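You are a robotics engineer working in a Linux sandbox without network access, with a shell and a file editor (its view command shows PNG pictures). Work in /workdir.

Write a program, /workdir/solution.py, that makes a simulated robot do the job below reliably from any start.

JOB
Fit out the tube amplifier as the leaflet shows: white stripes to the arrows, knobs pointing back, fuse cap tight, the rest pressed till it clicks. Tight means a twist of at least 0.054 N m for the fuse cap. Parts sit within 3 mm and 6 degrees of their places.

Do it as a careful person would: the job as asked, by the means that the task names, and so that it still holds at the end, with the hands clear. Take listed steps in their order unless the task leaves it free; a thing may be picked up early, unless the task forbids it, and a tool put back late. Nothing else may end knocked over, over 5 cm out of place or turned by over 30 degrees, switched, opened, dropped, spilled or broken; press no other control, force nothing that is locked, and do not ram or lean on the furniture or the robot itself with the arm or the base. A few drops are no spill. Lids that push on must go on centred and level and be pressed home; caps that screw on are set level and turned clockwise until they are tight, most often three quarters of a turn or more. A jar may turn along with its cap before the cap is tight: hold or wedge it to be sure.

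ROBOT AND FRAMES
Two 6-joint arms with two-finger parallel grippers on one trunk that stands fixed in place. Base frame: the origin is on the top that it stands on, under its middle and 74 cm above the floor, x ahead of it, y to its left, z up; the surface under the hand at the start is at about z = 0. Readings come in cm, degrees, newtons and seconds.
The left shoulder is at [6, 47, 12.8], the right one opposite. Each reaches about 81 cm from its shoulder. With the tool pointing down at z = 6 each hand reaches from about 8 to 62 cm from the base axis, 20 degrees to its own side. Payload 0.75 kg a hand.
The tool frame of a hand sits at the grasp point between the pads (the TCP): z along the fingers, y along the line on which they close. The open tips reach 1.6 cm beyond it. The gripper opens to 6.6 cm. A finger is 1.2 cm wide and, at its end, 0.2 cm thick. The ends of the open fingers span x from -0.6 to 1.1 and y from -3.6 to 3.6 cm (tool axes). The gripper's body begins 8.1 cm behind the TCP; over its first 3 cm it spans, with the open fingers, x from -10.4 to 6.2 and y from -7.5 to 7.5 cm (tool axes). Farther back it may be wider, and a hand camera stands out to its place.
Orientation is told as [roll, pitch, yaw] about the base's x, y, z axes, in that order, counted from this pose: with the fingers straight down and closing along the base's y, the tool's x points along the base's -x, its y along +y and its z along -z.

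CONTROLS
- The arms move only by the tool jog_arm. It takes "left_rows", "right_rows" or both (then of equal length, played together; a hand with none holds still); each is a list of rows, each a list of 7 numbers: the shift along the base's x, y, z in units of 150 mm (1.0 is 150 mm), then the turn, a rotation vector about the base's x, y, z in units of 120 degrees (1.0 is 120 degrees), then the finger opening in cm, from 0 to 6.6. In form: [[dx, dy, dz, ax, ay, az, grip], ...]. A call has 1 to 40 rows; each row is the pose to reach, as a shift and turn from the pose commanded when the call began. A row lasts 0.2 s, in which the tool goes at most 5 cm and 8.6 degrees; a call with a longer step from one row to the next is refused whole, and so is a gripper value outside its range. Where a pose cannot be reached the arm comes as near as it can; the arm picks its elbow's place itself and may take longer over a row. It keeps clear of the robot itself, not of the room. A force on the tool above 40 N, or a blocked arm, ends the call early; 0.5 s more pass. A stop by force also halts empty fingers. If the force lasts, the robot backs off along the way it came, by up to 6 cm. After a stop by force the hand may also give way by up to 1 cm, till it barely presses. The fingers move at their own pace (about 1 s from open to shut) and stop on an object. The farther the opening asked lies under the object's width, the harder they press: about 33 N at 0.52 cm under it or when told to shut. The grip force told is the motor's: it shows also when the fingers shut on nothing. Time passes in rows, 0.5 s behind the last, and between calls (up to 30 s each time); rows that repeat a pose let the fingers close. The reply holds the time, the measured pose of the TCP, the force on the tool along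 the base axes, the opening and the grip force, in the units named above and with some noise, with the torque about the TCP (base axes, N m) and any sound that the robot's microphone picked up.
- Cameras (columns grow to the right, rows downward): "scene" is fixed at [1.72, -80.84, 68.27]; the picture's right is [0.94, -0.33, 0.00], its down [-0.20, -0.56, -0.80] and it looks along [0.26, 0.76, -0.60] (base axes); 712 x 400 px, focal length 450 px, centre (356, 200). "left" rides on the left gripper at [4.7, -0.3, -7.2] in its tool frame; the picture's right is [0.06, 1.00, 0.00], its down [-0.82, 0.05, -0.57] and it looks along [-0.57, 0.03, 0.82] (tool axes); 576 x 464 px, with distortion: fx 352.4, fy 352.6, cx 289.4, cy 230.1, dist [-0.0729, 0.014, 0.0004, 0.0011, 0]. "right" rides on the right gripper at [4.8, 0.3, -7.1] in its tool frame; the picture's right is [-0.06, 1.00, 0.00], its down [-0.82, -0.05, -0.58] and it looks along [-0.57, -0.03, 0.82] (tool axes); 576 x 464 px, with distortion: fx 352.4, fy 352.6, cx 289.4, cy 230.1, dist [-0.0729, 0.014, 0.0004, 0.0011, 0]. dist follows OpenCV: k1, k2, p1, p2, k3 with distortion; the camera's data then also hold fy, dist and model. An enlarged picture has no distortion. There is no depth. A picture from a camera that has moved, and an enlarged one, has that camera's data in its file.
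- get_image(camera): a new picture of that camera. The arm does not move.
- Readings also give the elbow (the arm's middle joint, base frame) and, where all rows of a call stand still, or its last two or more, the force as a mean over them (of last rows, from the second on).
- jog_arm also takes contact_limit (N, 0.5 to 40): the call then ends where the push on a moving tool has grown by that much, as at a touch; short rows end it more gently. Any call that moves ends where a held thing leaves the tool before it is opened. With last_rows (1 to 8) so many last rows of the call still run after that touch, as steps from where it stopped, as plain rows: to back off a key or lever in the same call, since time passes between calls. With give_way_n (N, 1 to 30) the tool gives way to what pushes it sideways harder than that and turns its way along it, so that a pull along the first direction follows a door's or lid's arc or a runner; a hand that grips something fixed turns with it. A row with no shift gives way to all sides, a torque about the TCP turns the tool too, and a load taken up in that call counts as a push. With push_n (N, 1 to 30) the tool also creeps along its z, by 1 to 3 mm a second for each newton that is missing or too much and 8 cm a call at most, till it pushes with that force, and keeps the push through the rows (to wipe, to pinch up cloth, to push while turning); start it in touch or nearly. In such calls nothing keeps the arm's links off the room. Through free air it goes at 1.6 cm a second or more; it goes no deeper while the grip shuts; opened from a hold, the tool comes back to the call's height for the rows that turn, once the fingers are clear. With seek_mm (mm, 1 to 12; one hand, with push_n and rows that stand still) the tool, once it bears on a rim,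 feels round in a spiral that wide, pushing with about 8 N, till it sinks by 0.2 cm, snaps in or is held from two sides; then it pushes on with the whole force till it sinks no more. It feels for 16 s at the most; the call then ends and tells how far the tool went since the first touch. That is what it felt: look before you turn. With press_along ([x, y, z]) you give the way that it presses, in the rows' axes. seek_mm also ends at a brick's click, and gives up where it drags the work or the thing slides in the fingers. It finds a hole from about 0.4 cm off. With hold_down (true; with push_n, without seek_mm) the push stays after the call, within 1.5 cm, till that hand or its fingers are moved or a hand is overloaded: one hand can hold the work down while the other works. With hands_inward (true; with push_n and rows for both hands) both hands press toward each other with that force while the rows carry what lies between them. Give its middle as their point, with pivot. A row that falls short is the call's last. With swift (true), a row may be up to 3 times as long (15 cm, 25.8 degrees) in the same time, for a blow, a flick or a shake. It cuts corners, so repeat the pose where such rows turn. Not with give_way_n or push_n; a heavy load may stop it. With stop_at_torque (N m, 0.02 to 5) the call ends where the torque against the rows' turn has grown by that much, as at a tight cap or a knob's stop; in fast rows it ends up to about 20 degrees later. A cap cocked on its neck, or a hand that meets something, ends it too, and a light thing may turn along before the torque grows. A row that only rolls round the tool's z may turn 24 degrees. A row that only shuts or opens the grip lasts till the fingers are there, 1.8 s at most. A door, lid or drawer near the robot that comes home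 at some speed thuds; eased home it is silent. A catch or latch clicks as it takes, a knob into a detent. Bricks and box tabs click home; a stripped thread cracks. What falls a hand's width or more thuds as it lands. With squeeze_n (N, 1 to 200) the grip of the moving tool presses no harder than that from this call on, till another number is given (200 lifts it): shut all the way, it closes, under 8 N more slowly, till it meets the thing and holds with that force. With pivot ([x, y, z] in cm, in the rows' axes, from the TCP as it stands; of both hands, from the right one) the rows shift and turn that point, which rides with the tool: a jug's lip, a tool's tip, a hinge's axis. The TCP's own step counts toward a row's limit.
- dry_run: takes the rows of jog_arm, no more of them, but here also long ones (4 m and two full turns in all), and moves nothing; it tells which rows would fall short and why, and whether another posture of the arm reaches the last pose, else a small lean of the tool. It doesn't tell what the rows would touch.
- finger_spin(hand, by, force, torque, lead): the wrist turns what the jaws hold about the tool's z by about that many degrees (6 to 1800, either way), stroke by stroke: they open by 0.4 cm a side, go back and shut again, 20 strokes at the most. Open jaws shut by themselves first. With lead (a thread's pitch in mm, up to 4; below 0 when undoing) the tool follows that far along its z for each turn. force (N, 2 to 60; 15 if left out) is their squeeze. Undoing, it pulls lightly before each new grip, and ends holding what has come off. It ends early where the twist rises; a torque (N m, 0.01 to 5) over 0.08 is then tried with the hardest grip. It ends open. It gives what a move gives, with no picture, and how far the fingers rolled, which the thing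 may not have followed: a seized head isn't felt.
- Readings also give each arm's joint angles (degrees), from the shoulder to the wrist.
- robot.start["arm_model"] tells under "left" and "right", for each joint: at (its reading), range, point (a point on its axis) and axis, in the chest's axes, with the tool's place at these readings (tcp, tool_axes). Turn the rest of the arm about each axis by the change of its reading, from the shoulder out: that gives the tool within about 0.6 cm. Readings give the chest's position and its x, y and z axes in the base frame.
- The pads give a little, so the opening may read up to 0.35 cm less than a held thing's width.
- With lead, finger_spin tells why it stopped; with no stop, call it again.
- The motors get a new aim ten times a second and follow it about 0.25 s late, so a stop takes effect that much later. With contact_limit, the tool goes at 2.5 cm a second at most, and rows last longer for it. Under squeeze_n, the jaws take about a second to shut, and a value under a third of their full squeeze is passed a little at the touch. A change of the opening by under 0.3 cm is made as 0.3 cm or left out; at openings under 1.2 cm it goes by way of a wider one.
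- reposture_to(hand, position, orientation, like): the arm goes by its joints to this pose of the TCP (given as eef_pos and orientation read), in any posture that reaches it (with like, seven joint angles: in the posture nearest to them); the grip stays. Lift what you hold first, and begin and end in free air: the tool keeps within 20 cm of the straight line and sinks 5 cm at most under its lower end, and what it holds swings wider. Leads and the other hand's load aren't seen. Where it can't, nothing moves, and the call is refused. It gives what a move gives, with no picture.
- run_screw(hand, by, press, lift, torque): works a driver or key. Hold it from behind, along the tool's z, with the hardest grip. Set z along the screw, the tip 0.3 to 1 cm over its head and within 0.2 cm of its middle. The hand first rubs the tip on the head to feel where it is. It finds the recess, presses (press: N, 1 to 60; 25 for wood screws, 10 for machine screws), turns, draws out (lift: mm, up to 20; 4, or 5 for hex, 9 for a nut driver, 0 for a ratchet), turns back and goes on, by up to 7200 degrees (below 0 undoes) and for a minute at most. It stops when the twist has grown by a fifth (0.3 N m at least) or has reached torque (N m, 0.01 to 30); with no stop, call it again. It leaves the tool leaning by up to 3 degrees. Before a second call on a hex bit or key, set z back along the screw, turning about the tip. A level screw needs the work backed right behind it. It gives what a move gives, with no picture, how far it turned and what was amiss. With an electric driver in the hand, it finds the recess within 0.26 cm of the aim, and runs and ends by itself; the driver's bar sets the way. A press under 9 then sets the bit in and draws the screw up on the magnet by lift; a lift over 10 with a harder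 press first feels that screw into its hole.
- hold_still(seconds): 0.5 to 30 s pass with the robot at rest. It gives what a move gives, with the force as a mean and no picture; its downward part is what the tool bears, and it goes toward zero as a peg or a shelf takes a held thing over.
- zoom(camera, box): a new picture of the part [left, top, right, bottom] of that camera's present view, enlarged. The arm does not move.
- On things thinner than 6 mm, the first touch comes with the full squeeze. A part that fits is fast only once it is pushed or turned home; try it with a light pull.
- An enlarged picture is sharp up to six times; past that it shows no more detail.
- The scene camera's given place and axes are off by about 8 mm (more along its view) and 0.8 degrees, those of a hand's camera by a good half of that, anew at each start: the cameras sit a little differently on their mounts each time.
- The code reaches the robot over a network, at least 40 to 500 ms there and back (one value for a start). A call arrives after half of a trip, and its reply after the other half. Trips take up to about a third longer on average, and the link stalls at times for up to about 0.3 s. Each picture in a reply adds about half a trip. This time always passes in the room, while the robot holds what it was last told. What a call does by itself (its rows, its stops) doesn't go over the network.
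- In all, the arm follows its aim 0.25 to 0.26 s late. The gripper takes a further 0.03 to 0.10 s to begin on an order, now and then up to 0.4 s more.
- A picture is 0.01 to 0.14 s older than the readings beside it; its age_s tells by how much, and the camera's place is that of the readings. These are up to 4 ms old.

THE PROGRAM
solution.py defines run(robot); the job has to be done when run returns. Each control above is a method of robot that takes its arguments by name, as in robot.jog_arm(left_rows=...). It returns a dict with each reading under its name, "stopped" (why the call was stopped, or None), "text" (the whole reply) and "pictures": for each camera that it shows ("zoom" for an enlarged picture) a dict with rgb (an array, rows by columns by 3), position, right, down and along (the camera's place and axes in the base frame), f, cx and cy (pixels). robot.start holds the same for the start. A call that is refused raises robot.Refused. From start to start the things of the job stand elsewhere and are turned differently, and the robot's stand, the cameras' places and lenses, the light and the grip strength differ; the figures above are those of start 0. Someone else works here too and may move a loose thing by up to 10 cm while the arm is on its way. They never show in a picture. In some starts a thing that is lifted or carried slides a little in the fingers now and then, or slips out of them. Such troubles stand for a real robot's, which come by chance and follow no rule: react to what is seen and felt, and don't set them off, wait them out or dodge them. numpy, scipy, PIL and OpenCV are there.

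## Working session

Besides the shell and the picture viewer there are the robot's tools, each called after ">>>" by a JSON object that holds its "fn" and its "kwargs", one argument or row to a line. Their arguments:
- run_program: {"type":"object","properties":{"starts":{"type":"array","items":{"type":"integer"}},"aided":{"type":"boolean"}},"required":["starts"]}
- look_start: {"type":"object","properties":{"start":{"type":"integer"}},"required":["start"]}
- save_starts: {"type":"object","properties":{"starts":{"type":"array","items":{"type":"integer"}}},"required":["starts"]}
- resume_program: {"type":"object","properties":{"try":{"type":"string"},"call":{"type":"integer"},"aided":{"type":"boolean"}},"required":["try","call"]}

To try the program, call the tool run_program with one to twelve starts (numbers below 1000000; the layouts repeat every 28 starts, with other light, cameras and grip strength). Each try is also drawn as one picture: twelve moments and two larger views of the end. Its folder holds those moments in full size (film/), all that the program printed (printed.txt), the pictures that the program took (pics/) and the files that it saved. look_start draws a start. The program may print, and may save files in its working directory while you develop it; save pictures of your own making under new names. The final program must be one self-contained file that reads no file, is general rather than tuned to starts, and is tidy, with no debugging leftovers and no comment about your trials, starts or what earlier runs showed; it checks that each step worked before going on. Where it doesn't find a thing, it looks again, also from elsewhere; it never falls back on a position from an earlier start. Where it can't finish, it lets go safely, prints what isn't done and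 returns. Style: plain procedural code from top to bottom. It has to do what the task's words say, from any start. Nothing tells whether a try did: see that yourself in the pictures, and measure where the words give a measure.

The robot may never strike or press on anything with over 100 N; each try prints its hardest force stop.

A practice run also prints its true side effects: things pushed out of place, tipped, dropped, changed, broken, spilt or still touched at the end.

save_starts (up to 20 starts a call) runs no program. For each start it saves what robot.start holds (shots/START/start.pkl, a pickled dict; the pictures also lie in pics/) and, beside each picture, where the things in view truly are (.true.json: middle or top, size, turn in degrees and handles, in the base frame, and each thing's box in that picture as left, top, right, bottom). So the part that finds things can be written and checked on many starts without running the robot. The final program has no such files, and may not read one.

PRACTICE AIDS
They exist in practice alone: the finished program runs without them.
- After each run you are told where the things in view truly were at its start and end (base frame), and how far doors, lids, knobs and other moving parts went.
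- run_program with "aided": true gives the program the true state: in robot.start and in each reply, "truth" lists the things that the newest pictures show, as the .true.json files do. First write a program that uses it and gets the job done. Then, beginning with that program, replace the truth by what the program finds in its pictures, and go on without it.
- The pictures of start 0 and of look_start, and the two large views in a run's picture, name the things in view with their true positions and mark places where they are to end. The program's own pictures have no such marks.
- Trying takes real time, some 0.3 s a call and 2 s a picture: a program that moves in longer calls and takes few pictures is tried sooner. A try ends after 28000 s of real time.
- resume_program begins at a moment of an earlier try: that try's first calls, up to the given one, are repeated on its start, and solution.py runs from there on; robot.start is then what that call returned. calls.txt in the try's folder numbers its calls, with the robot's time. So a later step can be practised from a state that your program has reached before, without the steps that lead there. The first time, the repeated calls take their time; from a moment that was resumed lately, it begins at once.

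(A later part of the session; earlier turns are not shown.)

```bash
cd /workdir; cat src/07_finding.py src/09_setup.py
```

```text
# ---------------------------------------------------------------- finding things by their colours
# A colour is told as log(red / green), log(green / blue) and log(brightness), each less that of the wood.

MATERIALS = {
    'ground': ((0, -0.015, -0.1), (0.045, 0.045, 0.3)),
    'block': ((0, -0.135, -0.45), (0.05, 0.055, 0.25)),
    'deck': ((-0.265, -0.335, -0.1), (0.035, 0.045, 0.25)),
    'paper': ((-0.18, -0.22, -0.1), (0.07, 0.08, 0.5)),
    'blue': ((-0.42, -0.62, -0.28), (0.1, 0.12, 0.3)),
    'black': ((-0.12, -0.2, -0.7), (0.065, 0.075, 0.2)),
    'brown': ((0.19, -0.1, -0.32), (0.07, 0.07, 0.25)),
    'glass': ((-0.16, -0.22, -0.2), (0.055, 0.065, 0.2)),
    'silver': ((-0.2, -0.31, 0.28), (0.08, 0.11, 0.25)),
    'maroon': ((0.04, -0.2, -0.58), (0.06, 0.06, 0.25)),
    'red': ((0.75, -0.2, -0.45), (0.2, 0.1, 0.3)),
    'wine': ((0.5, -0.25, -0.8), (0.2, 0.1, 0.25)),
}
LAYER = {material: layer for layer, material in enumerate(MATERIALS)}


def colours(picture, blur=0.8):
    red, green, blue = cv2.split(np.log(cv2.GaussianBlur(picture['rgb'].astype(np.float32), (0, 0), blur) + 4))
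    brightness = (red + green + blue) / 3
    return cv2.merge([red - green, green - blue - 0.13 * brightness, brightness])


def learn_wood(hand, pictures):
    """Note the table's colour as this hand's camera shows it."""
    spots = np.c_[(*grid(np.arange(12, 45, 1.5), np.arange(-45, 45, 1.5), [0]),)]
    seen = []
    for picture in pictures:
        if picture['hand'] == hand:
            pixels = project(picture, spots)
            seen.append(sample(colours(picture), pixels[inside(picture, pixels)]))
    seen = np.vstack(seen)
    world[hand]['wood'] = np.median(seen[seen[:, 1] > np.percentile(seen[:, 1], 75)], 0)


def against_wood(picture, on_top, material):
    """The picture's colours less that of the table's wood, as told by the wood in it and by a top of another material."""
    image, wood = colours(picture), world[picture['hand']]['wood']
    some = (image[::4, ::4] - on_top[::4, ::4, None] * np.array(MATERIALS[material][0])).reshape(-1, 3)
    for reach in (0.15, 0.08):
        alike = length(some[:, :2] - wood[:2]) < reach
        wood = np.median(some[alike], 0) if alike.mean() > 0.02 else np.r_[wood[:2], np.median(some[:, 2])]
    return image - wood.astype(np.float32)


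def solid_mask(picture, solid, grow=0.2):
    """Pixels covered by a box or a cylinder."""
    if solid['round']:
        angle, z = grid(np.arange(0, 360, 30) * DEG, np.linspace(-1, 1, 5))
        corners = np.c_[np.cos(angle), np.sin(angle), z]
    else:
        corners = np.c_[(*grid(*[np.linspace(-1, 1, 5)] * 3),)]
    return outline_mask(picture, np.c_[apply(solid['pose'], corners * solid['half']), np.full(len(corners), grow)])


def weigh_colours(picture, hidden_by, top=None, material='block'):
    """For each pixel and material, from -100 to 100, how much it looks like it; 0 where the view is blocked.

    On the solid `top`, its material counts as bare ground, as the table's wood does.
    """
    on_top = np.zeros(picture['rgb'].shape[:2], bool) if top is None else solid_mask(picture, top)
    image = against_wood(picture, on_top, material)
    likeness = [np.exp(-0.5 * np.square((image - np.float32(mean)) / np.float32(spread)).sum(-1))
                for mean, spread in MATERIALS.values()]
    likeness[0] = np.where(on_top, np.maximum(likeness[0], likeness[LAYER[material]]), likeness[0])
    rivals = [0.01] + [2 * likeness[0] + 0.02] * (len(likeness) - 1)
    evidence = np.stack([200 * own / (own + rival) - 100 for own, rival in zip(likeness, rivals)], -1).astype(np.int8)
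    hidden = robot_mask(picture).copy()
    for solid in hidden_by:
        hidden |= solid_mask(picture, solid)
    hidden[[0, -1]] = hidden[:, [0, -1]] = True
    evidence[hidden] = 0
    return dict(picture, evidence=evidence, open=~hidden, solids=list(hidden_by))


def pattern(patches, halo):
    """Patches as arrays, with a halo of bare ground at the given distance round the outline."""
    places, normals, areas, materials = (np.array(column) for column in zip(*patches))
    known = np.array([material is not None for material in materials])
    around = np.arange(len(places) if halo else 0)
    layers = np.array([LAYER[material] for material in materials[known]] + [LAYER['ground']] * len(around))
    return {'places': np.float32(np.vstack([places[known], (places + halo * normals)[around]])),
            'normals': np.float32(np.vstack([normals[known], normals[around]])),
            'areas': np.float32(np.r_[areas[known], areas[around]]),
            'layers': layers, 'halo': np.arange(len(layers)) >= known.sum()}


def agreement(model, poses, views):
    """For each pose, from -1 to 1, how well the views bear out a pattern; it tends to 0 where little is seen."""
    total, seen, best_seen = np.zeros((3, len(poses), 2))
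    sides = np.float32(np.c_[model['layers'] > 0, model['layers'] == 0])
    for view in views:
        near = np.flatnonzero(inside(view, project(view, poses[:, :3, 3]), -model.get('reach', 30)))
        for some in np.array_split(near, len(near) // 1000 + 1):
            local = np.float32(inverse(view['pose']) @ poses[some])
            places = apply(local, model['places']).astype(np.float32)
            facing = -(unit(places) * (model['normals'] @ np.swapaxes(local[:, :3, :3], 1, 2))).sum(-1)
            weight = model['areas'] * np.where(model['halo'], np.maximum(1 - 3 * np.abs(facing), 0), np.maximum(facing, 0))
            whole = weight @ sides + 1e-9
            pixels = np.clip(project(view, places, np.eye(4, dtype=np.float32)) + 0.5, 0, np.array(view['open'].shape[::-1]) - 1)
            columns, rows = np.moveaxis(pixels.astype(int), -1, 0)
            total[some] += (weight * view['evidence'][rows, columns, model['layers']]) @ sides / whole / 100
            share = (weight * view['open'][rows, columns]) @ sides / whole
            seen[some] += share
            best_seen[some] = np.maximum(best_seen[some], share)
    return np.sort(total / (seen + 0.15) * np.minimum(best_seen / model['least_seen'], 1), 1) @ [0.7, 0.3]


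def best_pose(model, poses, views, middle=(0, 0, 0), step=0.5):
    """The best of the poses after sliding and turning it on its top for a better fit, and its agreement."""
    if len(poses) == 0:
        return None, -1
    poses = poses[np.argsort(-agreement(model, poses, views))[:6]]
    for spread in step * 0.65 ** np.arange(6):
        poses = poses[np.arange(120) % len(poses)]
        x, y, spin = RANDOM.normal(0, spread, (3, len(poses))) * (np.arange(len(poses)) >= 6)
        centre = apply(poses, middle).T
        poses = shift(centre[X] + x, centre[Y] + y, 0) @ turn(Z, spin * 0.2 / step * 0.5) @ shift(-centre[X], -centre[Y], 0) @ poses
        scores = agreement(model, poses, views)
        poses = poses[np.argsort(-scores)[:6]]
    return poses[0], scores.max()


def placed(spots, headings):
    """Poses at each of the spots, turned to each of the headings."""
    return (shift(*spots.T)[:, None] @ turn(Z, headings)).reshape(-1, 4, 4)


def block_solid(pose):
    return box(pose @ shift(0, 0, BLOCK_TOP / 2), (*BLOCK_HALF, BLOCK_TOP / 2))


def find_block(views):
    """The pose of the drilled block, and from -1 to 1 how much of its top shows its colour."""
    xs, ys, near = np.arange(-5, world['back'], 0.2), np.arange(-55, 60, 0.2), np.arange(-12, 12.1, 0.2)
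    evidence = standing_out(np.c_[(*grid(xs, ys, [BLOCK_TOP]),)], views, ['block']).reshape(len(xs), -1)
    found = []
    for angle in np.arange(0, 180) * DEG:
        top = distance_to(block_solid(turn(Z, angle)), np.c_[(*grid(near, near, [1]),)]).reshape(len(near), -1)
        top = np.clip(0.5 - top / 0.4, 0, 1)
        scores = cv2.filter2D(evidence, -1, top / top.sum(), borderType=cv2.BORDER_CONSTANT)
        row, column = np.unravel_index(scores.argmax(), scores.shape)
        found.append((shift(xs[row], ys[column], 0) @ turn(Z, angle), scores.max()))
    return max(found, key=lambda one: one[1])


def find_leaflet(views):
    """The pose of the leaflet's lower edge, and its agreement."""
    up, sheet = (0, 0, 1), turn(Y, LEAFLET_LEAN)
    patches = [(apply(sheet, (0, y, z)), -sheet[:3, X], 1, 'paper') for y, z in zip(*grid(np.linspace(-20, 20, 15), (0.6, 2, 5)))]
    patches += [((x, y, 0), up, 1, 'ground') for x, y in zip(*grid((-0.7, -2), np.linspace(-20, 20, 15)))]
    patches += [((x, y, 0), up, 1, 'ground') for x, y in zip(*grid((0, 0.5), (-26, -24, -22, 22, 24, 26)))]
    spots = np.c_[(*grid(np.arange(34, 68), np.arange(-27, 28, 3), [0]),)]
    return best_pose(dict(pattern(patches, 0), reach=200, least_seen=0.3), placed(spots, np.arange(-15, 16, 3) * DEG), views, step=1.0)


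def standing_out(spots, views, materials):
    """For each spot, from -1 to 1, how much the views show one of the materials there."""
    total, seen = np.zeros(len(spots)), np.zeros(len(spots))
    for view in views:
        columns, rows = np.clip(project(view, spots) + 0.5, 0, np.array(view['open'].shape[::-1]) - 1).astype(int).T
        total += view['evidence'][rows, columns][:, [LAYER[material] for material in materials]].max(1) / 100
        seen += view['open'][rows, columns]
    return total / (seen + 0.25)


def find_resting(kind, views, spots):
    """For each way in which a part can rest over one of the spots, its likeliest pose and that pose's agreement."""
    model, found = dict(pattern(surface_of(kind), 0.55), least_seen=(0.7, 0.35) if over_deck(spots).any() else (0.9, 0.6)), []
    materials = {corner[2] for corner in OUTLINES[kind]} - {None}
    spots = spots + np.outer(over_deck(spots), (0, 0, DECK))
    spots = spots[gap_at(spots + (0, 0, 0.5), views[0]['solids']) > 0.3]
    on_block = distance_to(block_solid(world['block']), spots + (0, 0, 1)) < 0
    tops = spots + np.outer(on_block, (0, 0, BLOCK_TOP))
    ways = [(rest, tops[~on_block] if rest[Z, Z] > 0.99 else tops) for rest in rest_poses(kind)]
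    for rest, tops in ways + [(np.eye(4), tops[on_block])]:  # a part that stands on the block has its pins in a hole
        tops = tops[standing_out(tops + apply(rest, middle_of(kind)), views, materials) > 0.05]
        lying = abs(rest[Z, Z]) < 0.99
        found.append(best_pose(model, placed(tops, np.arange(0, 360, 15 if lying else 360) * DEG) @ rest, views, middle_of(kind)))
    return [(pose, fit) for pose, fit in found if pose is not None]


def usual(kind, pose):
    """Whether a part rests as such parts mostly do: the short ones upright, the long ones lying."""
    return (pose[..., Z, Z] > 0.99) == (kind in SHORT_PARTS)


# ---------------------------------------------------------------- getting ready

OVERVIEW = np.array([(24, 42), (46, 36), (46, 10), (26, 20), (26, 2), (6, 4), (8, 22), (16, 32)])  # the left camera's aims


def begin(robot):
    """Start from the robot's own figures and from a table on which anything may stand."""
    world.clear()
    world.update(robot=robot, parts=[], calibrated=False, back=62, clicked=False, tried=[], misses=[], lost=set())
    world.update(not_there={kind: [] for kind in OUTLINES}, grasps={}, passes={}, marks=deck_marks(draw_deck()))
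    world['fixtures'] = [box(shift(32, 0, 7), (26, 45, 7)), leaflet_solid(shift(40, 0, 0), 45)]
    for hand in HANDS:
        world[hand] = dict(base=np.eye(4), fingers=np.eye(4), offset=np.zeros(6), lead=np.zeros(6), strain=np.zeros(6),
                           told_shift=np.zeros(3), grip=OPEN, trail=[], lens=robot.start['pictures'][hand])
    take_readings(robot.start)
    for hand in HANDS:
        arm = world[hand]
        arm['mount'] = arm['told_mount'] = inverse(tool_pose(hand)) @ told_camera_pose(arm['lens'])


def leaflet_solid(foot, half_width):
    """The leaning leaflet, from the pose of its lower edge (x pointing away from the robot)."""
    return box(foot @ turn(Y, LEAFLET_LEAN) @ shift(1, 0, 15), (1, half_width, 15.5))


def look_down_on(hand, target, distance):
    """Bring a hand's camera over a place, as squarely as it can; tells whether it could."""
    slant, azimuth, roll, nearer = grid(np.arange(0, 41, 10) * DEG, np.arange(0, 360, 45) * DEG, np.arange(0, 360, 20) * DEG, (0, 7))
    index, q = viewpoints(hand, cameras_looking(target, distance - nearer, slant, azimuth, roll))
    if len(index) > 0:
        travel(hand, q[np.argmin(8 * slant[index] + 0.5 * nearer[index] + length(q - world[hand]['q']) + length(q - REST))])
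    return len(index) > 0


def photograph_table(scatter):
    """Pictures of the whole table from above; `scatter` moves the viewpoints about, for another look."""
    pictures = []
    for hand in HANDS:
        rest(hand)
    for hand, side in zip(HANDS, (1, -1)):
        for x, y in OVERVIEW + RANDOM.uniform(-scatter, scatter, OVERVIEW.shape):
            if look_down_on(hand, (x, side * y, 0), 37):
                pictures.append(take_picture(hand))
        rest(hand)
    return pictures


def photograph_chassis(hand, count=8):
    """Pictures of the deck in postures that differ as much as they can."""
    slant, azimuth, roll, distance = RANDOM.uniform((0, 0, 0, 22), (52 * DEG, 2 * np.pi, 2 * np.pi, 36), (4000, 4)).T
    target = apply(world['chassis'], (0, -3, DECK))
    cameras = cameras_looking(target, distance, slant, azimuth, roll)
    cameras = cameras[apply(inverse(world['chassis']), cameras[:, :3, 3])[:, Y] < 8]
    q = viewpoints(hand, cameras, margin=3)[1]
    q = q[(joint_margin(q) > 6 * DEG) & (q[:, 4] > 25 * DEG)]
    if len(q) < count:
        raise Setback(f'the {hand} camera cannot get round the chassis')
    weights, chosen = np.array([3, 2, 1.5, 1, 1.5, 0.7]), [q[0]]
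    while len(chosen) < count:
        chosen.append(q[length((q[:, None] - chosen) * weights).min(1).argmax()])
    pictures = []
    while chosen:
        travel(hand, chosen.pop(length(np.array(chosen) - world[hand]['q']).argmin()))
        pictures.append(take_picture(hand))
    travel(hand, REST)
    return pictures


def sightings_in(pictures):
    found = [(picture, read_marks(picture, inverse(world['chassis']) @ picture['pose'])) for picture in pictures]
    return [(picture, marks[1], marks[2]) for picture, marks in found if marks is not None]


def follow_chassis():
    """Look whether the chassis has been shifted, and move it and the parts on it to where it is; gives the pictures."""
    pictures, before = [], world['chassis']
    for hand in HANDS:
        if load_of(hand) is None:
            for along in (-7, 7):
                if look_down_on(hand, apply(before, (along, -7, DECK)), 28):
                    pictures.append(take_picture(hand))
            rest(hand)
    if not sightings_in(pictures) and (found := find_chassis(pictures)) is not None:
        world['chassis'] = found
    sightings, rough = sightings_in(pictures), world['chassis']

    def moved(step):
        return rough @ shift(step[X], step[Y], 0) @ turn(Z, 3 * DEG * step[Z])

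    def residuals(step):
        return np.concatenate([project(picture, apply(moved(step), places)) - pixels for picture, places, pixels in sightings]).ravel()

    world['chassis'] = moved(solve(residuals, 3)[0]) if sightings else before
    print('  chassis', [len(places) for _, places, _ in sightings], dif(before, world['chassis']))  # DEBUG
    for part in world['parts']:
        if part['job']:
            part['pose'] = world['chassis'] @ inverse(before) @ part['pose']
    return pictures


def find_fingertips(hand, pictures):
    """Move the hand's tool frame to where its camera shows the middle between the open fingers."""
    arm = world[hand]
    image = np.percentile([picture['rgb'].mean(2) for picture in pictures], 75, axis=0).astype(np.float32)

    def edge(x, y, places, way):
        points = np.stack(np.broadcast_arrays(x, y, FINGER_TIP), -1)
        light = cv2.GaussianBlur(sample(image, project(arm['lens'], points, arm['mount'])).mean(1), (0, 0), 3).ravel()
        return places[(way * np.gradient(light)).argmax()]

    xs, ys, tips = np.arange(0.3, 1.4, 0.01), np.arange(2.8, 3.8, 0.01), []
    for side in (-1, 1):
        y = side * edge(np.linspace(0.25, 0.5, 6), side * ys[:, None], ys, -1)
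        tips.append((edge(xs[:, None], y + side * np.linspace(0.1, 0.25, 6), xs, 1) - 0.7, y, 0))
    arm['fingers'] = shift(*np.mean(tips, 0))
    arm['mount'] = inverse(arm['fingers']) @ arm['mount']


def relate_camera(hand, pictures):
    """Split the told places of a hand's camera into a mount on the tool and a fixed shift in the base frame."""
    tools = links(hand, np.array([picture['read'] for picture in pictures]))[2]
    places = np.array([picture['position'] for picture in pictures]) - tools[:, :3, 3]
    system = np.vstack([np.c_[tool[:3, :3], np.eye(3)] for tool in tools] + [0.15 * np.eye(6)[3:]])
    values = np.linalg.lstsq(system, np.r_[places.ravel(), 0, 0, 0], rcond=None)[0]
    world[hand]['told_mount'][:3, 3], world[hand]['told_shift'] = values[:3], values[3:]


def calibrate_on_chassis(overview):
    """Find the chassis and calibrate both arms on it; the overview pictures get their true poses."""
    world['chassis'] = find_chassis([p for p in overview if abs(p['pose'][Y, 3]) < 28 and p['pose'][X, 3] > 15])
    if world['chassis'] is None:
        raise Setback('the chassis is not to be seen')
    pictures = photograph_chassis('left') + photograph_chassis('right') + overview
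    by_hand = {hand: [picture for picture in pictures if picture['hand'] == hand] for hand in HANDS}
    for hand in HANDS:
        relate_camera(hand, by_hand[hand])
    for calibrating in (True, True, False):
        for picture in pictures:
            place_picture(picture)
        if calibrating:
            sightings = sightings_in(pictures)
            misfit = calibrate(sightings)
    if misfit > 0.8 or min(sum(picture['hand'] == hand for picture, _, _ in sightings) for hand in HANDS) < 6:
        raise Setback('the pictures of the chassis do not fit together')
    world['calibrated'] = True
    for hand in HANDS:
        find_fingertips(hand, by_hand[hand])
        learn_wood(hand, overview)
        print(hand, world[hand]['told_mount'][:3, 3], world[hand]['told_shift'], world[hand]['fingers'][:3, 3])  # DEBUG
    print(f'calibrated on {len(sightings)} pictures to {misfit:.2f} px')
```

```bash
cd /workdir; cat src/10_looking.py src/11_planning.py
```

```text
# ---------------------------------------------------------------- looking for parts

TABLE_SPOTS = np.c_[(*grid(np.arange(-4, 66, 0.7), np.arange(-55, 55, 0.7), [0]),)]
SEARCH_ORDER = ('capacitor', 'rectifier', 'power', 'shield', 'preamp', 'jewel', 'knob', 'cap', 'fuse')  # the plainest first


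def new_part(kind, pose):
    return {'kind': kind, 'pose': pose, 'holder': None, 'in_tool': None, 'job': None}


def loose_parts():
    return [part for part in world['parts'] if part['job'] is None]


def held_parts():
    return [part for part in world['parts'] if part['holder'] is not None]


def fitted_solids():
    return [solid for part in world['parts'] if part['job'] for solid in part_solids(part['kind'], part['pose'])]


def standing_solids():
    """What hides the table: the robot's stand, the chassis with what is on it, and the leaflet."""
    leaflet = leaflet_solid(world['leaflet'] @ shift(-0.5, 0, 0), 23.5)
    return robot_stand() + chassis_solids(world['chassis']) + fitted_solids() + [leaflet]


def beyond_table(views):
    """Which of the table's spots lie past its right or its front edge, where whole rows of them show no wood."""
    wood = standing_out(TABLE_SPOTS, views, ['ground']).reshape(len(np.unique(TABLE_SPOTS[:, X])), -1)
    edges = []
    for axis, rows in ((X, wood.mean(1)), (Y, wood.mean(0))):
        places = np.unique(TABLE_SPOTS[:, axis])
        edges.append(places[np.argmax(rows > -0.1)] + 2 * (rows[0] <= -0.1))
    return (TABLE_SPOTS[:, :2] < edges).any(1)


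def weigh_views(pictures, on_deck, neighbours=()):
    """The pictures, weighed for a search of the deck or else of the table and the block."""
    body, *fittings = chassis_solids(world['chassis'])
    hidden_by = robot_stand() + fittings + fitted_solids() if on_deck else standing_solids()
    top = (body, 'deck') if on_deck else (block_solid(world['block']), 'block')
    return [weigh_colours(picture, [*hidden_by, *neighbours], *top) for picture in pictures]


def likely_poses(kind, views, spots):
    """Poses of a part over the spots and how likely they are; less so where a close look has failed to find it."""
    doubts = np.zeros(len(spots)) + sum(length((spots - place)[:, :2]) < 3 for place in world['not_there'][kind])
    least = 0.12 if kind in world['lost'] else 0.3
    return [(pose, fit * 0.7 ** count) for count in np.unique(doubts)
            for pose, fit in find_resting(kind, views, spots[doubts == count]) if fit > least]


def fuse_in_block():
    """The fuse's pose in its hole, where it is hard to see from afar: sure, unless a close look has just failed there."""
    ends = world['block'] @ shift([-7.6, 7.6], 0, 0.4)
    pose = ends[length(ends[:, :3, 3]).argmin()]
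    return pose, all(length(place[:2] - pose[:2, 3]) > 1 for place in world['not_there']['fuse'][-1:])


def survey(pictures):
    """Find the leaflet, the block and all the parts that are still loose; one that is hidden keeps its last place."""
    views = [weigh_colours(picture, robot_stand() + chassis_solids(world['chassis']) + fitted_solids()) for picture in pictures]
    (leaflet, leaflet_fit), (block, block_fit) = find_leaflet(views), find_block(views)
    if leaflet_fit < 0.3 or block_fit < 0.15:
        raise Setback('the leaflet or the block is not to be seen')
    earlier = loose_parts()
    world.update(leaflet=leaflet, block=block, back=leaflet[X, 3] + LEAFLET_DEPTH, parts=[p for p in world['parts'] if p['job']])
    world['fixtures'] = [leaflet_solid(leaflet, 22), block_solid(block)]
    missing = [job[0] for job in JOBS if all(part['job'] != job for part in world['parts'])]
    views = weigh_views(pictures, on_deck=False)
    deck_views = weigh_views(pictures, on_deck=True) if world['lost'].intersection(missing) else []
    behind, aside, _ = apply(inverse(leaflet), TABLE_SPOTS).T
    spots = TABLE_SPOTS[(behind < np.where(np.abs(aside) < 24, 0, LEAFLET_DEPTH - 6)) & ~beyond_table(views)]
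    for kind in sorted(missing, key=SEARCH_ORDER.index):
        found = likely_poses(kind, views, spots[~over_deck(spots)]) + ([fuse_in_block()] if kind == 'fuse' else [])
        found += likely_poses(kind, deck_views, spots[over_deck(spots)]) if kind in world['lost'] else []
        found += [(part['pose'], 0) for part in earlier if part['kind'] == kind
                  and gap_at(apply(part['pose'], middle_of(kind)), surroundings()) > 0.5]
        if found:
            pose = max(found, key=lambda one: one[1] + 0.1 * usual(kind, one[0]))[0]
            world['parts'].append(new_part(kind, pose))
            for view in views + deck_views:
                covered = outline_mask(view, carry(pose, part_balls(kind)), 0.3)
                view['evidence'][covered], view['open'][covered] = 0, False
                view['solids'] += part_solids(kind, pose)


def direction(slant, azimuth):
    return np.stack(np.broadcast_arrays(np.sin(slant) * np.cos(azimuth), np.sin(slant) * np.sin(azimuth), np.cos(slant)), -1)


def view_part(hand, part, wished, earlier=(), border=1.0):
    """An enlarged picture of a part from as near to one of the wished directions as can be, unlike the earlier ones."""
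    kind, pose = part['kind'], pose_of(part)
    target, balls = apply(pose, middle_of(kind)), arm_balls(OTHER[hand])
    slant, azimuth, distance = grid(np.arange(0, 101, 10) * DEG, np.arange(0, 360, 15) * DEG, (19, 26, 36))
    ways = direction(slant, azimuth)
    heights = np.linspace(max(outline(kind)[0][0], 0), outline(kind)[0][-1], 6)
    points = apply(pose, np.outer(heights, (0, 0, 1)))
    sights = unit((target + ways * distance[:, None])[:, None] - points)
    along = ((balls[:, :3] - points[:, None]) * sights[:, :, None]).sum(-1)
    aside = np.square(balls[:, :3] - points[:, None]).sum(-1) - along ** 2
    blocked = ((aside < np.square(balls[:, 3] + 0.5)) & (along > 0.3) & (along < distance[:, None, None])).any(-1)
    rays = points[:, None] + sights[:, :, None] * np.arange(1.5, 20)[:, None]
    blocked |= gap_at(rays, surroundings(without=[part])).min(-1) < 0.6
    cost = 2.5 * angle_between(ways[:, None], np.reshape(wished, (-1, 3))).min(1) + 4 * blocked.mean(1) + 0.03 * distance
    for picture in earlier:
        cost += 10 * np.maximum(np.abs(ways @ unit(picture['pose'][:3, 3] - target)) - 0.55, 0)
    eye, roll = grid(np.arange(len(ways)), np.arange(0, 360, 30) * DEG)
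    q, ok = joints_for(hand, cameras_looking(target, distance[eye], slant[eye], azimuth[eye], roll) @ inverse(world[hand]['mount']))
    q = q[ok][np.argsort((cost[eye] + 0.15 * length(q - world[hand]['q']))[ok])]
    for some in np.array_split(q, len(q) // 150 + 1):
        for goal in some[clearance(hand, some, surroundings(), OPEN) > 2][:2]:
            way = find_way(hand, world[hand]['q'], goal)
            if way is not None:
                follow(hand, way)
                return take_picture(hand, target, size_of(kind) + border)
    raise Setback(f'the {hand} camera cannot get a view of the {kind}')


def rest(hand):
    """Take an empty hand out of the way, with its fingers open."""
    if np.abs(world[hand]['q'] - REST).max() > 5 * DEG:
        travel(hand, REST)
    if world[hand]['grip'] < OPEN:
        set_fingers(hand, OPEN)


def ring_of_directions(slant, pose=np.eye(4)):
    return direction(slant, np.arange(0, 360, 10) * DEG) @ pose[:3, :3].T


def nearest_hand(part):
    """The hand on whose side a part is, once the other one is out of its way."""
    hand = 'left' if part['pose'][Y, 3] > 0 else 'right'
    rest(OTHER[hand])
    if world[hand]['grip'] < OPEN:
        rest(hand)
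    return hand


def measure_resting(part):
    """Look closely at a part that rests somewhere: whether it is still there, just how it lies, where its mark is."""
    kind, solids, hand = part['kind'], surroundings(without=[part]), nearest_hand(part)
    lying, middle = abs(part['pose'][Z, Z]) < 0.9, apply(part['pose'], middle_of(kind))
    pictures = [view_part(hand, part, ring_of_directions(0 if lying else 35 * DEG), border=2.5)]
    ends = np.array([part['pose'][:3, Z], -part['pose'][:3, Z]])
    wished = unit(ends + (0, 0, 1)) if kind == 'shield' and lying else ring_of_directions(45 * DEG)
    pictures.append(view_part(hand, part, wished, pictures, border=2.5))
    guesses = [(shift(x, y, 0) @ part['pose'], 1) for x, y in zip(*grid((-0.5, 0, 0.5), (-0.5, 0, 0.5)))]
    if lying or kind != 'fuse':
        neighbours = [s for other in world['parts'] if other is not part for s in part_solids(other['kind'], other['pose'])]
        near = (length(TABLE_SPOTS[:, :2] - middle[:2]) < 2.2) & (over_deck(TABLE_SPOTS) == over_deck(middle))
        guesses = find_resting(kind, weigh_views(pictures, over_deck(middle), neighbours), TABLE_SPOTS[near]) + [(part['pose'], 0)]
    fits = [(*fit_either_way(kind, guess, pictures, free_on_top(0.25), solids), max(colour, 0)) for guess, colour in guesses]
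    pose, fit, colour = max(fits, key=lambda one: one[1] + 0.4 * one[2] + 0.08 * usual(kind, one[0]))
    if fit + 0.4 * min(colour, 0.45) < 0.64:
        world['not_there'][kind].append(middle)
        raise Setback(f'the {kind} is no longer where it was seen')
    lying, ends = abs(pose[Z, Z]) < 0.9, np.array([pose[:3, Z], -pose[:3, Z]])
    for _ in range(2 if kind == 'shield' else 0):
        if abs(small_hole(pose, pictures)) < 0.03:
            pictures.append(view_part(hand, part, unit(ends + (0, 0, 0.7)), border=2.5))
    if kind == 'shield' and small_hole(pose, pictures) < 0:
        pose = turned_over(kind, pose)
    part['pose'] = pose
    print('  rest fit', round(fit, 2), truth_of(part))  # DEBUG
    for _ in range(3 if kind in MARKS else 0):
        angle = find_mark(kind, pose, pictures, solids)
        if angle is not None:
            part['pose'] = pose @ turn(Z, angle)
            break
        pictures.append(view_part(hand, part, unit(np.outer((-1, 1), pose[:3, Y]) + (0, 0, 0.8)) if lying else ring_of_directions(55 * DEG), pictures))


def measure_held(part):
    """Have the free hand's camera look at a held part, and note how it sits in the fingers."""
    kind, holder = part['kind'], part['holder']
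    hand, pose, solids = OTHER[holder], pose_of(part), surroundings()
    if world[hand]['grip'] < OPEN:
        set_fingers(hand, OPEN)
    slant = (45 if kind == 'knob' else 80) * DEG
    wished = direction(slant, np.array([-35, 35]) * DEG) @ pose[:3, :3].T if kind in MARKS else ring_of_directions(slant, pose)
    pictures = [view_part(hand, part, wished)]
    pictures.append(view_part(hand, part, ring_of_directions(slant, pose), pictures))
    pictures.append(take_picture(holder, apply(pose, middle_of(kind)), size_of(kind) + 1))
    rest(hand)
    tool = tool_pose(holder)
    for picture in pictures:
        picture['pose'] = tool @ inverse(tool_pose(holder, picture['stance'][holder][0])) @ picture['pose']
    for doubt in (0.25, 0.25, 0.6, 0.6):
        pose, fit = fit_either_way(kind, pose_of(part), pictures, free_in_fingers(tool, doubt), solids)
        if fit > 0.6:
            break
    if fit < 0.4:
        raise Setback(f'the {kind} is not to be made out in the fingers')
    angle = find_mark(kind, pose, pictures, solids, 60 * DEG) if kind in MARKS else None
    part['mark_seen'] |= angle is not None
    before = pose_of(part)  # DEBUG
    part['in_tool'] = inverse(tool) @ pose @ turn(Z, angle or 0)
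    print('  held', round(fit, 2), angle and round(angle / DEG, 1), dif(before, pose), truth_of(part))  # DEBUG


def measure_standing(part):
    """Look at a part that has been left in its seat and note how it stands; tells whether it is there."""
    kind, solids, hand = part['kind'], surroundings(without=[part]), nearest_hand(part)
    wished, pictures = ring_of_directions((45 if kind == 'knob' else 65) * DEG), []
    for _ in range(4):
        pictures.append(view_part(hand, part, wished, pictures))
        pose, fit = fit_edges(kind, part['pose'], pictures[-2:], np.diag([2 * DEG, 2 * DEG, 0, 0.1, 0.1, 0.3]), solids)
        if fit > 0.4 and len(pictures) > 1:
            part['pose'] = pose @ turn(Z, kind in MARKS and find_mark(kind, pose, pictures, solids) or 0)
            print('  stands', round(fit, 2), dif(seat_of(part['job']), part['pose']), truth_of(part))  # DEBUG
            return True
    return False


# ---------------------------------------------------------------- choosing grasps
# A grasp is the tool's pose in the part's frame. Those of a kind form a grid: the height at which the
# pads meet the part, the tool's tilt away from coming down the axis, and its turn about the axis.

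GRIP_HEIGHTS = {'capacitor': (2, 3.3, 4.6, 5.8), 'rectifier': (1.1, 5.7, 9.2), 'power': (1, 3.2, 4.8, 6.4),
                'preamp': (0.8, 1.6, 2.5, 3.4), 'shield': (0.9, 2.2, 3.6, 5), 'fuse': (0.4, 1.0, 1.6, 2.2, 2.8),
                'cap': (1.3, 2.1), 'jewel': (0.95,), 'knob': (1.5,)}
TILTS, TURNS = np.arange(-165, 181, 15) * DEG, np.arange(0, 360, 15) * DEG
SPARE = 1.2  # how much wider than a part the fingers open
BACK_OFF = 5.0  # from how far the fingers go straight up to a part
HOVER = 1.4  # how high over its first touch a part is measured
MOST_LEAN = {'cap': 10}  # degrees from the vertical at which a hand may fit a part
HAND_OVER_COST, HOPELESS = 2.5, 1000.0
SET_DOWN_COST = {kind: 6.0 if kind in SHORT_PARTS else 14.0 for kind in OUTLINES}


def grasps_of(kind):
    """All grasps of a kind, the widths that they grip, and how ill they suit the part itself."""
    if kind not in world['grasps']:
        height, tilt, azimuth = grid(GRIP_HEIGHTS[kind], TILTS, TURNS)
        radius = radius_at(kind, height)
        beyond = np.clip(radius - 0.45, 0.25, 0.8)
        grasps = turn(Z, azimuth) @ shift(0, 0, height) @ turn(Y, np.pi + tilt) @ shift(0, 0, beyond - FINGER_TIP)
        cost = np.zeros(len(grasps))
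        for i in range(0, len(grasps), len(TURNS)):
            gap = gap_between(carry(grasps[i], gripper_balls(2 * radius[i])), part_balls(kind))
            body = gap_between(carry(grasps[i], BODY_BALLS), part_balls(kind))
            cost[i:i + len(TURNS)] = 0 if gap > -0.12 and body > 0.8 else HOPELESS
        world['grasps'][kind] = grasps, 2 * radius, cost
    return world['grasps'][kind]


def pinches_of(kind):
    """Shallow grasps for getting a part out of a tight spot, from the side or end to end, and their widths."""
    heights = outline(kind)[0]
    ends = (0.4, heights[-1] - 1.2) if kind in ('preamp', 'shield') else ()
    height, tilt, azimuth = grid(GRIP_HEIGHTS[kind] + ends, TILTS, np.arange(0, 360, 10) * DEG)
    grasps, widths = turn(Z, azimuth) @ shift(0, 0, height) @ turn(Y, np.pi + tilt), 2 * radius_at(kind, height)
    if np.ptp(heights) < OPEN - 0.5:
        azimuth, side, aside = grid(np.arange(0, 360, 10) * DEG, (-90 * DEG, 90 * DEG), (-0.4, -0.2, 0, 0.2, 0.4))
        lengthwise = shift(*middle_of(kind)) @ turn(Z, azimuth) @ turn(X, side) @ shift(aside - 0.1, 0, 0)
        grasps, widths = np.vstack([grasps, lengthwise]), np.r_[widths, np.full(len(side), np.ptp(heights))]
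    grasps = grasps @ shift(0, 0, 0.3 - FINGER_TIP)
    clear = gap_between(carry(grasps, BODY_BALLS), part_balls(kind)) > 0.8
    for width in np.unique(widths):
        clear[widths == width] &= gap_between(carry(grasps[widths == width], finger_balls(width)), part_balls(kind)) > -0.12
    return grasps[clear], widths[clear]


def reach_costs(hand, tools, openings, solids, moves, least_gap=0.12):
    """The cost of having the open hand at each tool pose and at each of the moves' (n, 3) offsets from it."""
    q, ok = joints_for(hand, tools)
    gap, margin = np.full(len(tools), 4.0), joint_margin(q)
    for move in [np.zeros(3)] + moves:
        moved, reached = joints_for(hand, shift(*move.T) @ tools)
        ok &= reached & (np.abs(moved - q).max(-1) < 45 * DEG)
        margin = np.minimum(margin, joint_margin(moved))
        for opening in np.unique(openings[ok]):
            some = np.flatnonzero(ok & (openings == opening))
            gap[some] = np.minimum(gap[some], clearance(hand, moved[some], solids, opening, other=False))
        ok &= gap > least_gap
    awkward = np.maximum(1 - np.c_[margin, q[:, 2] - 30 * DEG, q[:, 4]] / np.radians((12, 25, 30)), 0).sum(1)
    for count, tried in enumerate(world['tried'], 1):
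        awkward += 2 * count * np.exp(-np.square(difference(tried, tools) / np.repeat((0.6, 4), 3)).sum(-1))
    return np.where(ok & (margin > 2 * DEG), 0.4 / np.maximum(gap - least_gap + 0.12, 0.1) + 1.5 * awkward, HOPELESS)


def pick_costs(hand, tools, openings, solids, most_roll=0.3, least_gap=0.12):
    """The cost of taking a resting part up, or of setting one down, with each of the tool poses."""
    back, up = -tools[:, :3, Z], np.array([0, 0, 1.0])
    closing, lean = np.abs(tools[:, Z, Y]), angle_between(back, up)
    cost = np.full(len(tools), HOPELESS)
    some = (closing < most_roll) & (lean < 92 * DEG)
    if some.any():
        cost[some] = reach_costs(hand, tools[some], openings[some], solids, [2 * back[some], BACK_OFF * back[some], 4 * up], least_gap)
    return cost + 2 * closing + 0.5 * lean ** 2


def covering(kind, grasps, widths):
    """How much a finger is in the way of a look at the part's mark (0 to 1), for each of the grasps."""
    gaps = np.full(len(widths), np.inf)
    for width in np.unique(widths) if kind in MARKS else ():
        (low, _), (high, radius), _ = MARKS[kind]
        fingers = carry(grasps[widths == width], finger_balls(width, dense=True))
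        gaps[widths == width] = gap_between(fingers, np.array([[radius + 0.6, 0, (low + high) / 2, 0]]))
    return np.clip(1.6 - 2 * gaps, 0, 1)


def fit_costs(hand, kind, seats, grasps, widths, solids):
    """The cost of bringing a part to its seat, for each of the seat's poses or each of the grasps."""
    tools = seats @ grasps
    back, up = -tools[:, :3, Z], np.array([0, 0, 1.0])
    lean = angle_between(back, up)
    cost = np.full(len(tools), HOPELESS)
    some = lean < MOST_LEAN.get(kind, 92) * DEG
    rise = (ENTRY[kind] + HOVER) * up
    if some.any():
        openings = np.broadcast_to(widths + SPARE, some.shape)[some]
        cost[some] = reach_costs(hand, tools[some], openings, solids, [rise / 2, rise, 3 * back[some]])
    return cost + 1.5 * lean ** 2 + (1.5 if kind == 'knob' else 10) * covering(kind, grasps, widths)


def crowding(grasp, width, grasps, widths):
    """The cost of passing a part from one grasp to each of the others."""
    giver, gap = carry(grasp, gripper_balls(width + SPARE / 2)), np.zeros(len(grasps))
    for other in np.unique(widths):
        gap[widths == other] = gap_between(carry(grasps[widths == other], gripper_balls(other + SPARE / 2)), giver)
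    return np.where(gap > 0.3, HAND_OVER_COST + 0.8 / np.maximum(gap, 0.1), HOPELESS)


def passing_costs(kind):
    """The cost of passing a part from each of its grasps to each other one."""
    if kind not in world['passes']:
        grasps, widths, misfit = grasps_of(kind)
        costs = np.full((len(grasps), len(grasps)), HOPELESS, np.float16)
        for first in np.flatnonzero(misfit == 0)[::len(TURNS)]:
            row = crowding(grasps[first], widths[first], grasps, widths).reshape(-1, len(TURNS))
            costs[first:first + len(TURNS)] = [np.roll(row, step, 1).ravel() for step in range(len(TURNS))]
        world['passes'] = {kind: costs}
    return world['passes'][kind]


def any_turn(costs):
    """For each grasp, the least cost of those that differ from it only by a turn about the part's axis."""
    return np.repeat(costs.reshape(-1, len(TURNS)).min(1), len(TURNS))


def costs_to_go(part, job):
    """For each hand and grasp, the least cost of getting the part home from there."""
    kind, solids = part['kind'], surroundings(without=[part])
    grasps, widths, misfit = grasps_of(kind)
    to_go = {hand: fit_costs(hand, kind, seat_of(job), grasps, widths, solids) + misfit for hand in HANDS}
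    if kind not in MARKS:
        to_go = {hand: any_turn(to_go[hand]) for hand in HANDS}
    for _ in range(3):
        for hand in HANDS:
            useful = to_go[OTHER[hand]] < HOPELESS
            if useful.any():
                passed = (passing_costs(kind)[:, useful] + np.float32(to_go[OTHER[hand]][useful])).min(1)
                to_go[hand] = np.minimum(to_go[hand], passed + misfit)
    return to_go


def meeting(giver, held, taken, kind, widths):
    """A pose in free air at which one hand can take a part over from the other, or None."""
    count, taker, solids = 2500, OTHER[giver], surroundings()
    poses = frame(Rotation.random(count, RANDOM).as_matrix(), RANDOM.uniform((18, -12, 18), (46, 12, 36), (count, 3)))
    poses = poses @ shift(*-middle_of(kind))
    stances = [(giver, held, widths[0]), (taker, taken, widths[1])]
    stances += [(hand, grasp @ shift(0, 0, -6), width) for hand, grasp, width in stances]
    q, ok = zip(*(joints_for(hand, poses @ grasp) for hand, grasp, _ in stances))
    q = np.array(q)
    ease = np.minimum(joint_margin(q).min(0), q[..., 4].min(0) - 15 * DEG)
    some = np.flatnonzero(np.all(ok, 0) & (ease > 4 * DEG) & (np.abs(q[:2] - q[2:]).max((0, 2)) < 40 * DEG))
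    cost = 0.08 * poses[:, Z, 3] - 3 * np.minimum(ease, 20 * DEG) + 0.15 * length(q[:2] - REST).sum(0)
    some = some[np.argsort(cost[some])[:60]]
    if len(some) == 0:
        return None
    balls = [arm_balls(hand, joints[some], width + SPARE) for (hand, _, width), joints in zip(stances, q)]
    clear = gap_to_solids(carry(poses[some], part_balls(kind)), solids) > 2.5
    for i, (hand, _, width) in enumerate(stances):
        clear &= clearance(hand, q[i][some], solids, width + SPARE, other=False) > 2
        clear &= gap_between(balls[i][:, -ARM_BALL_COUNT:], balls[1 - i % 2]) > 2.5
    return poses[some[clear][0]] if clear.any() else None
```

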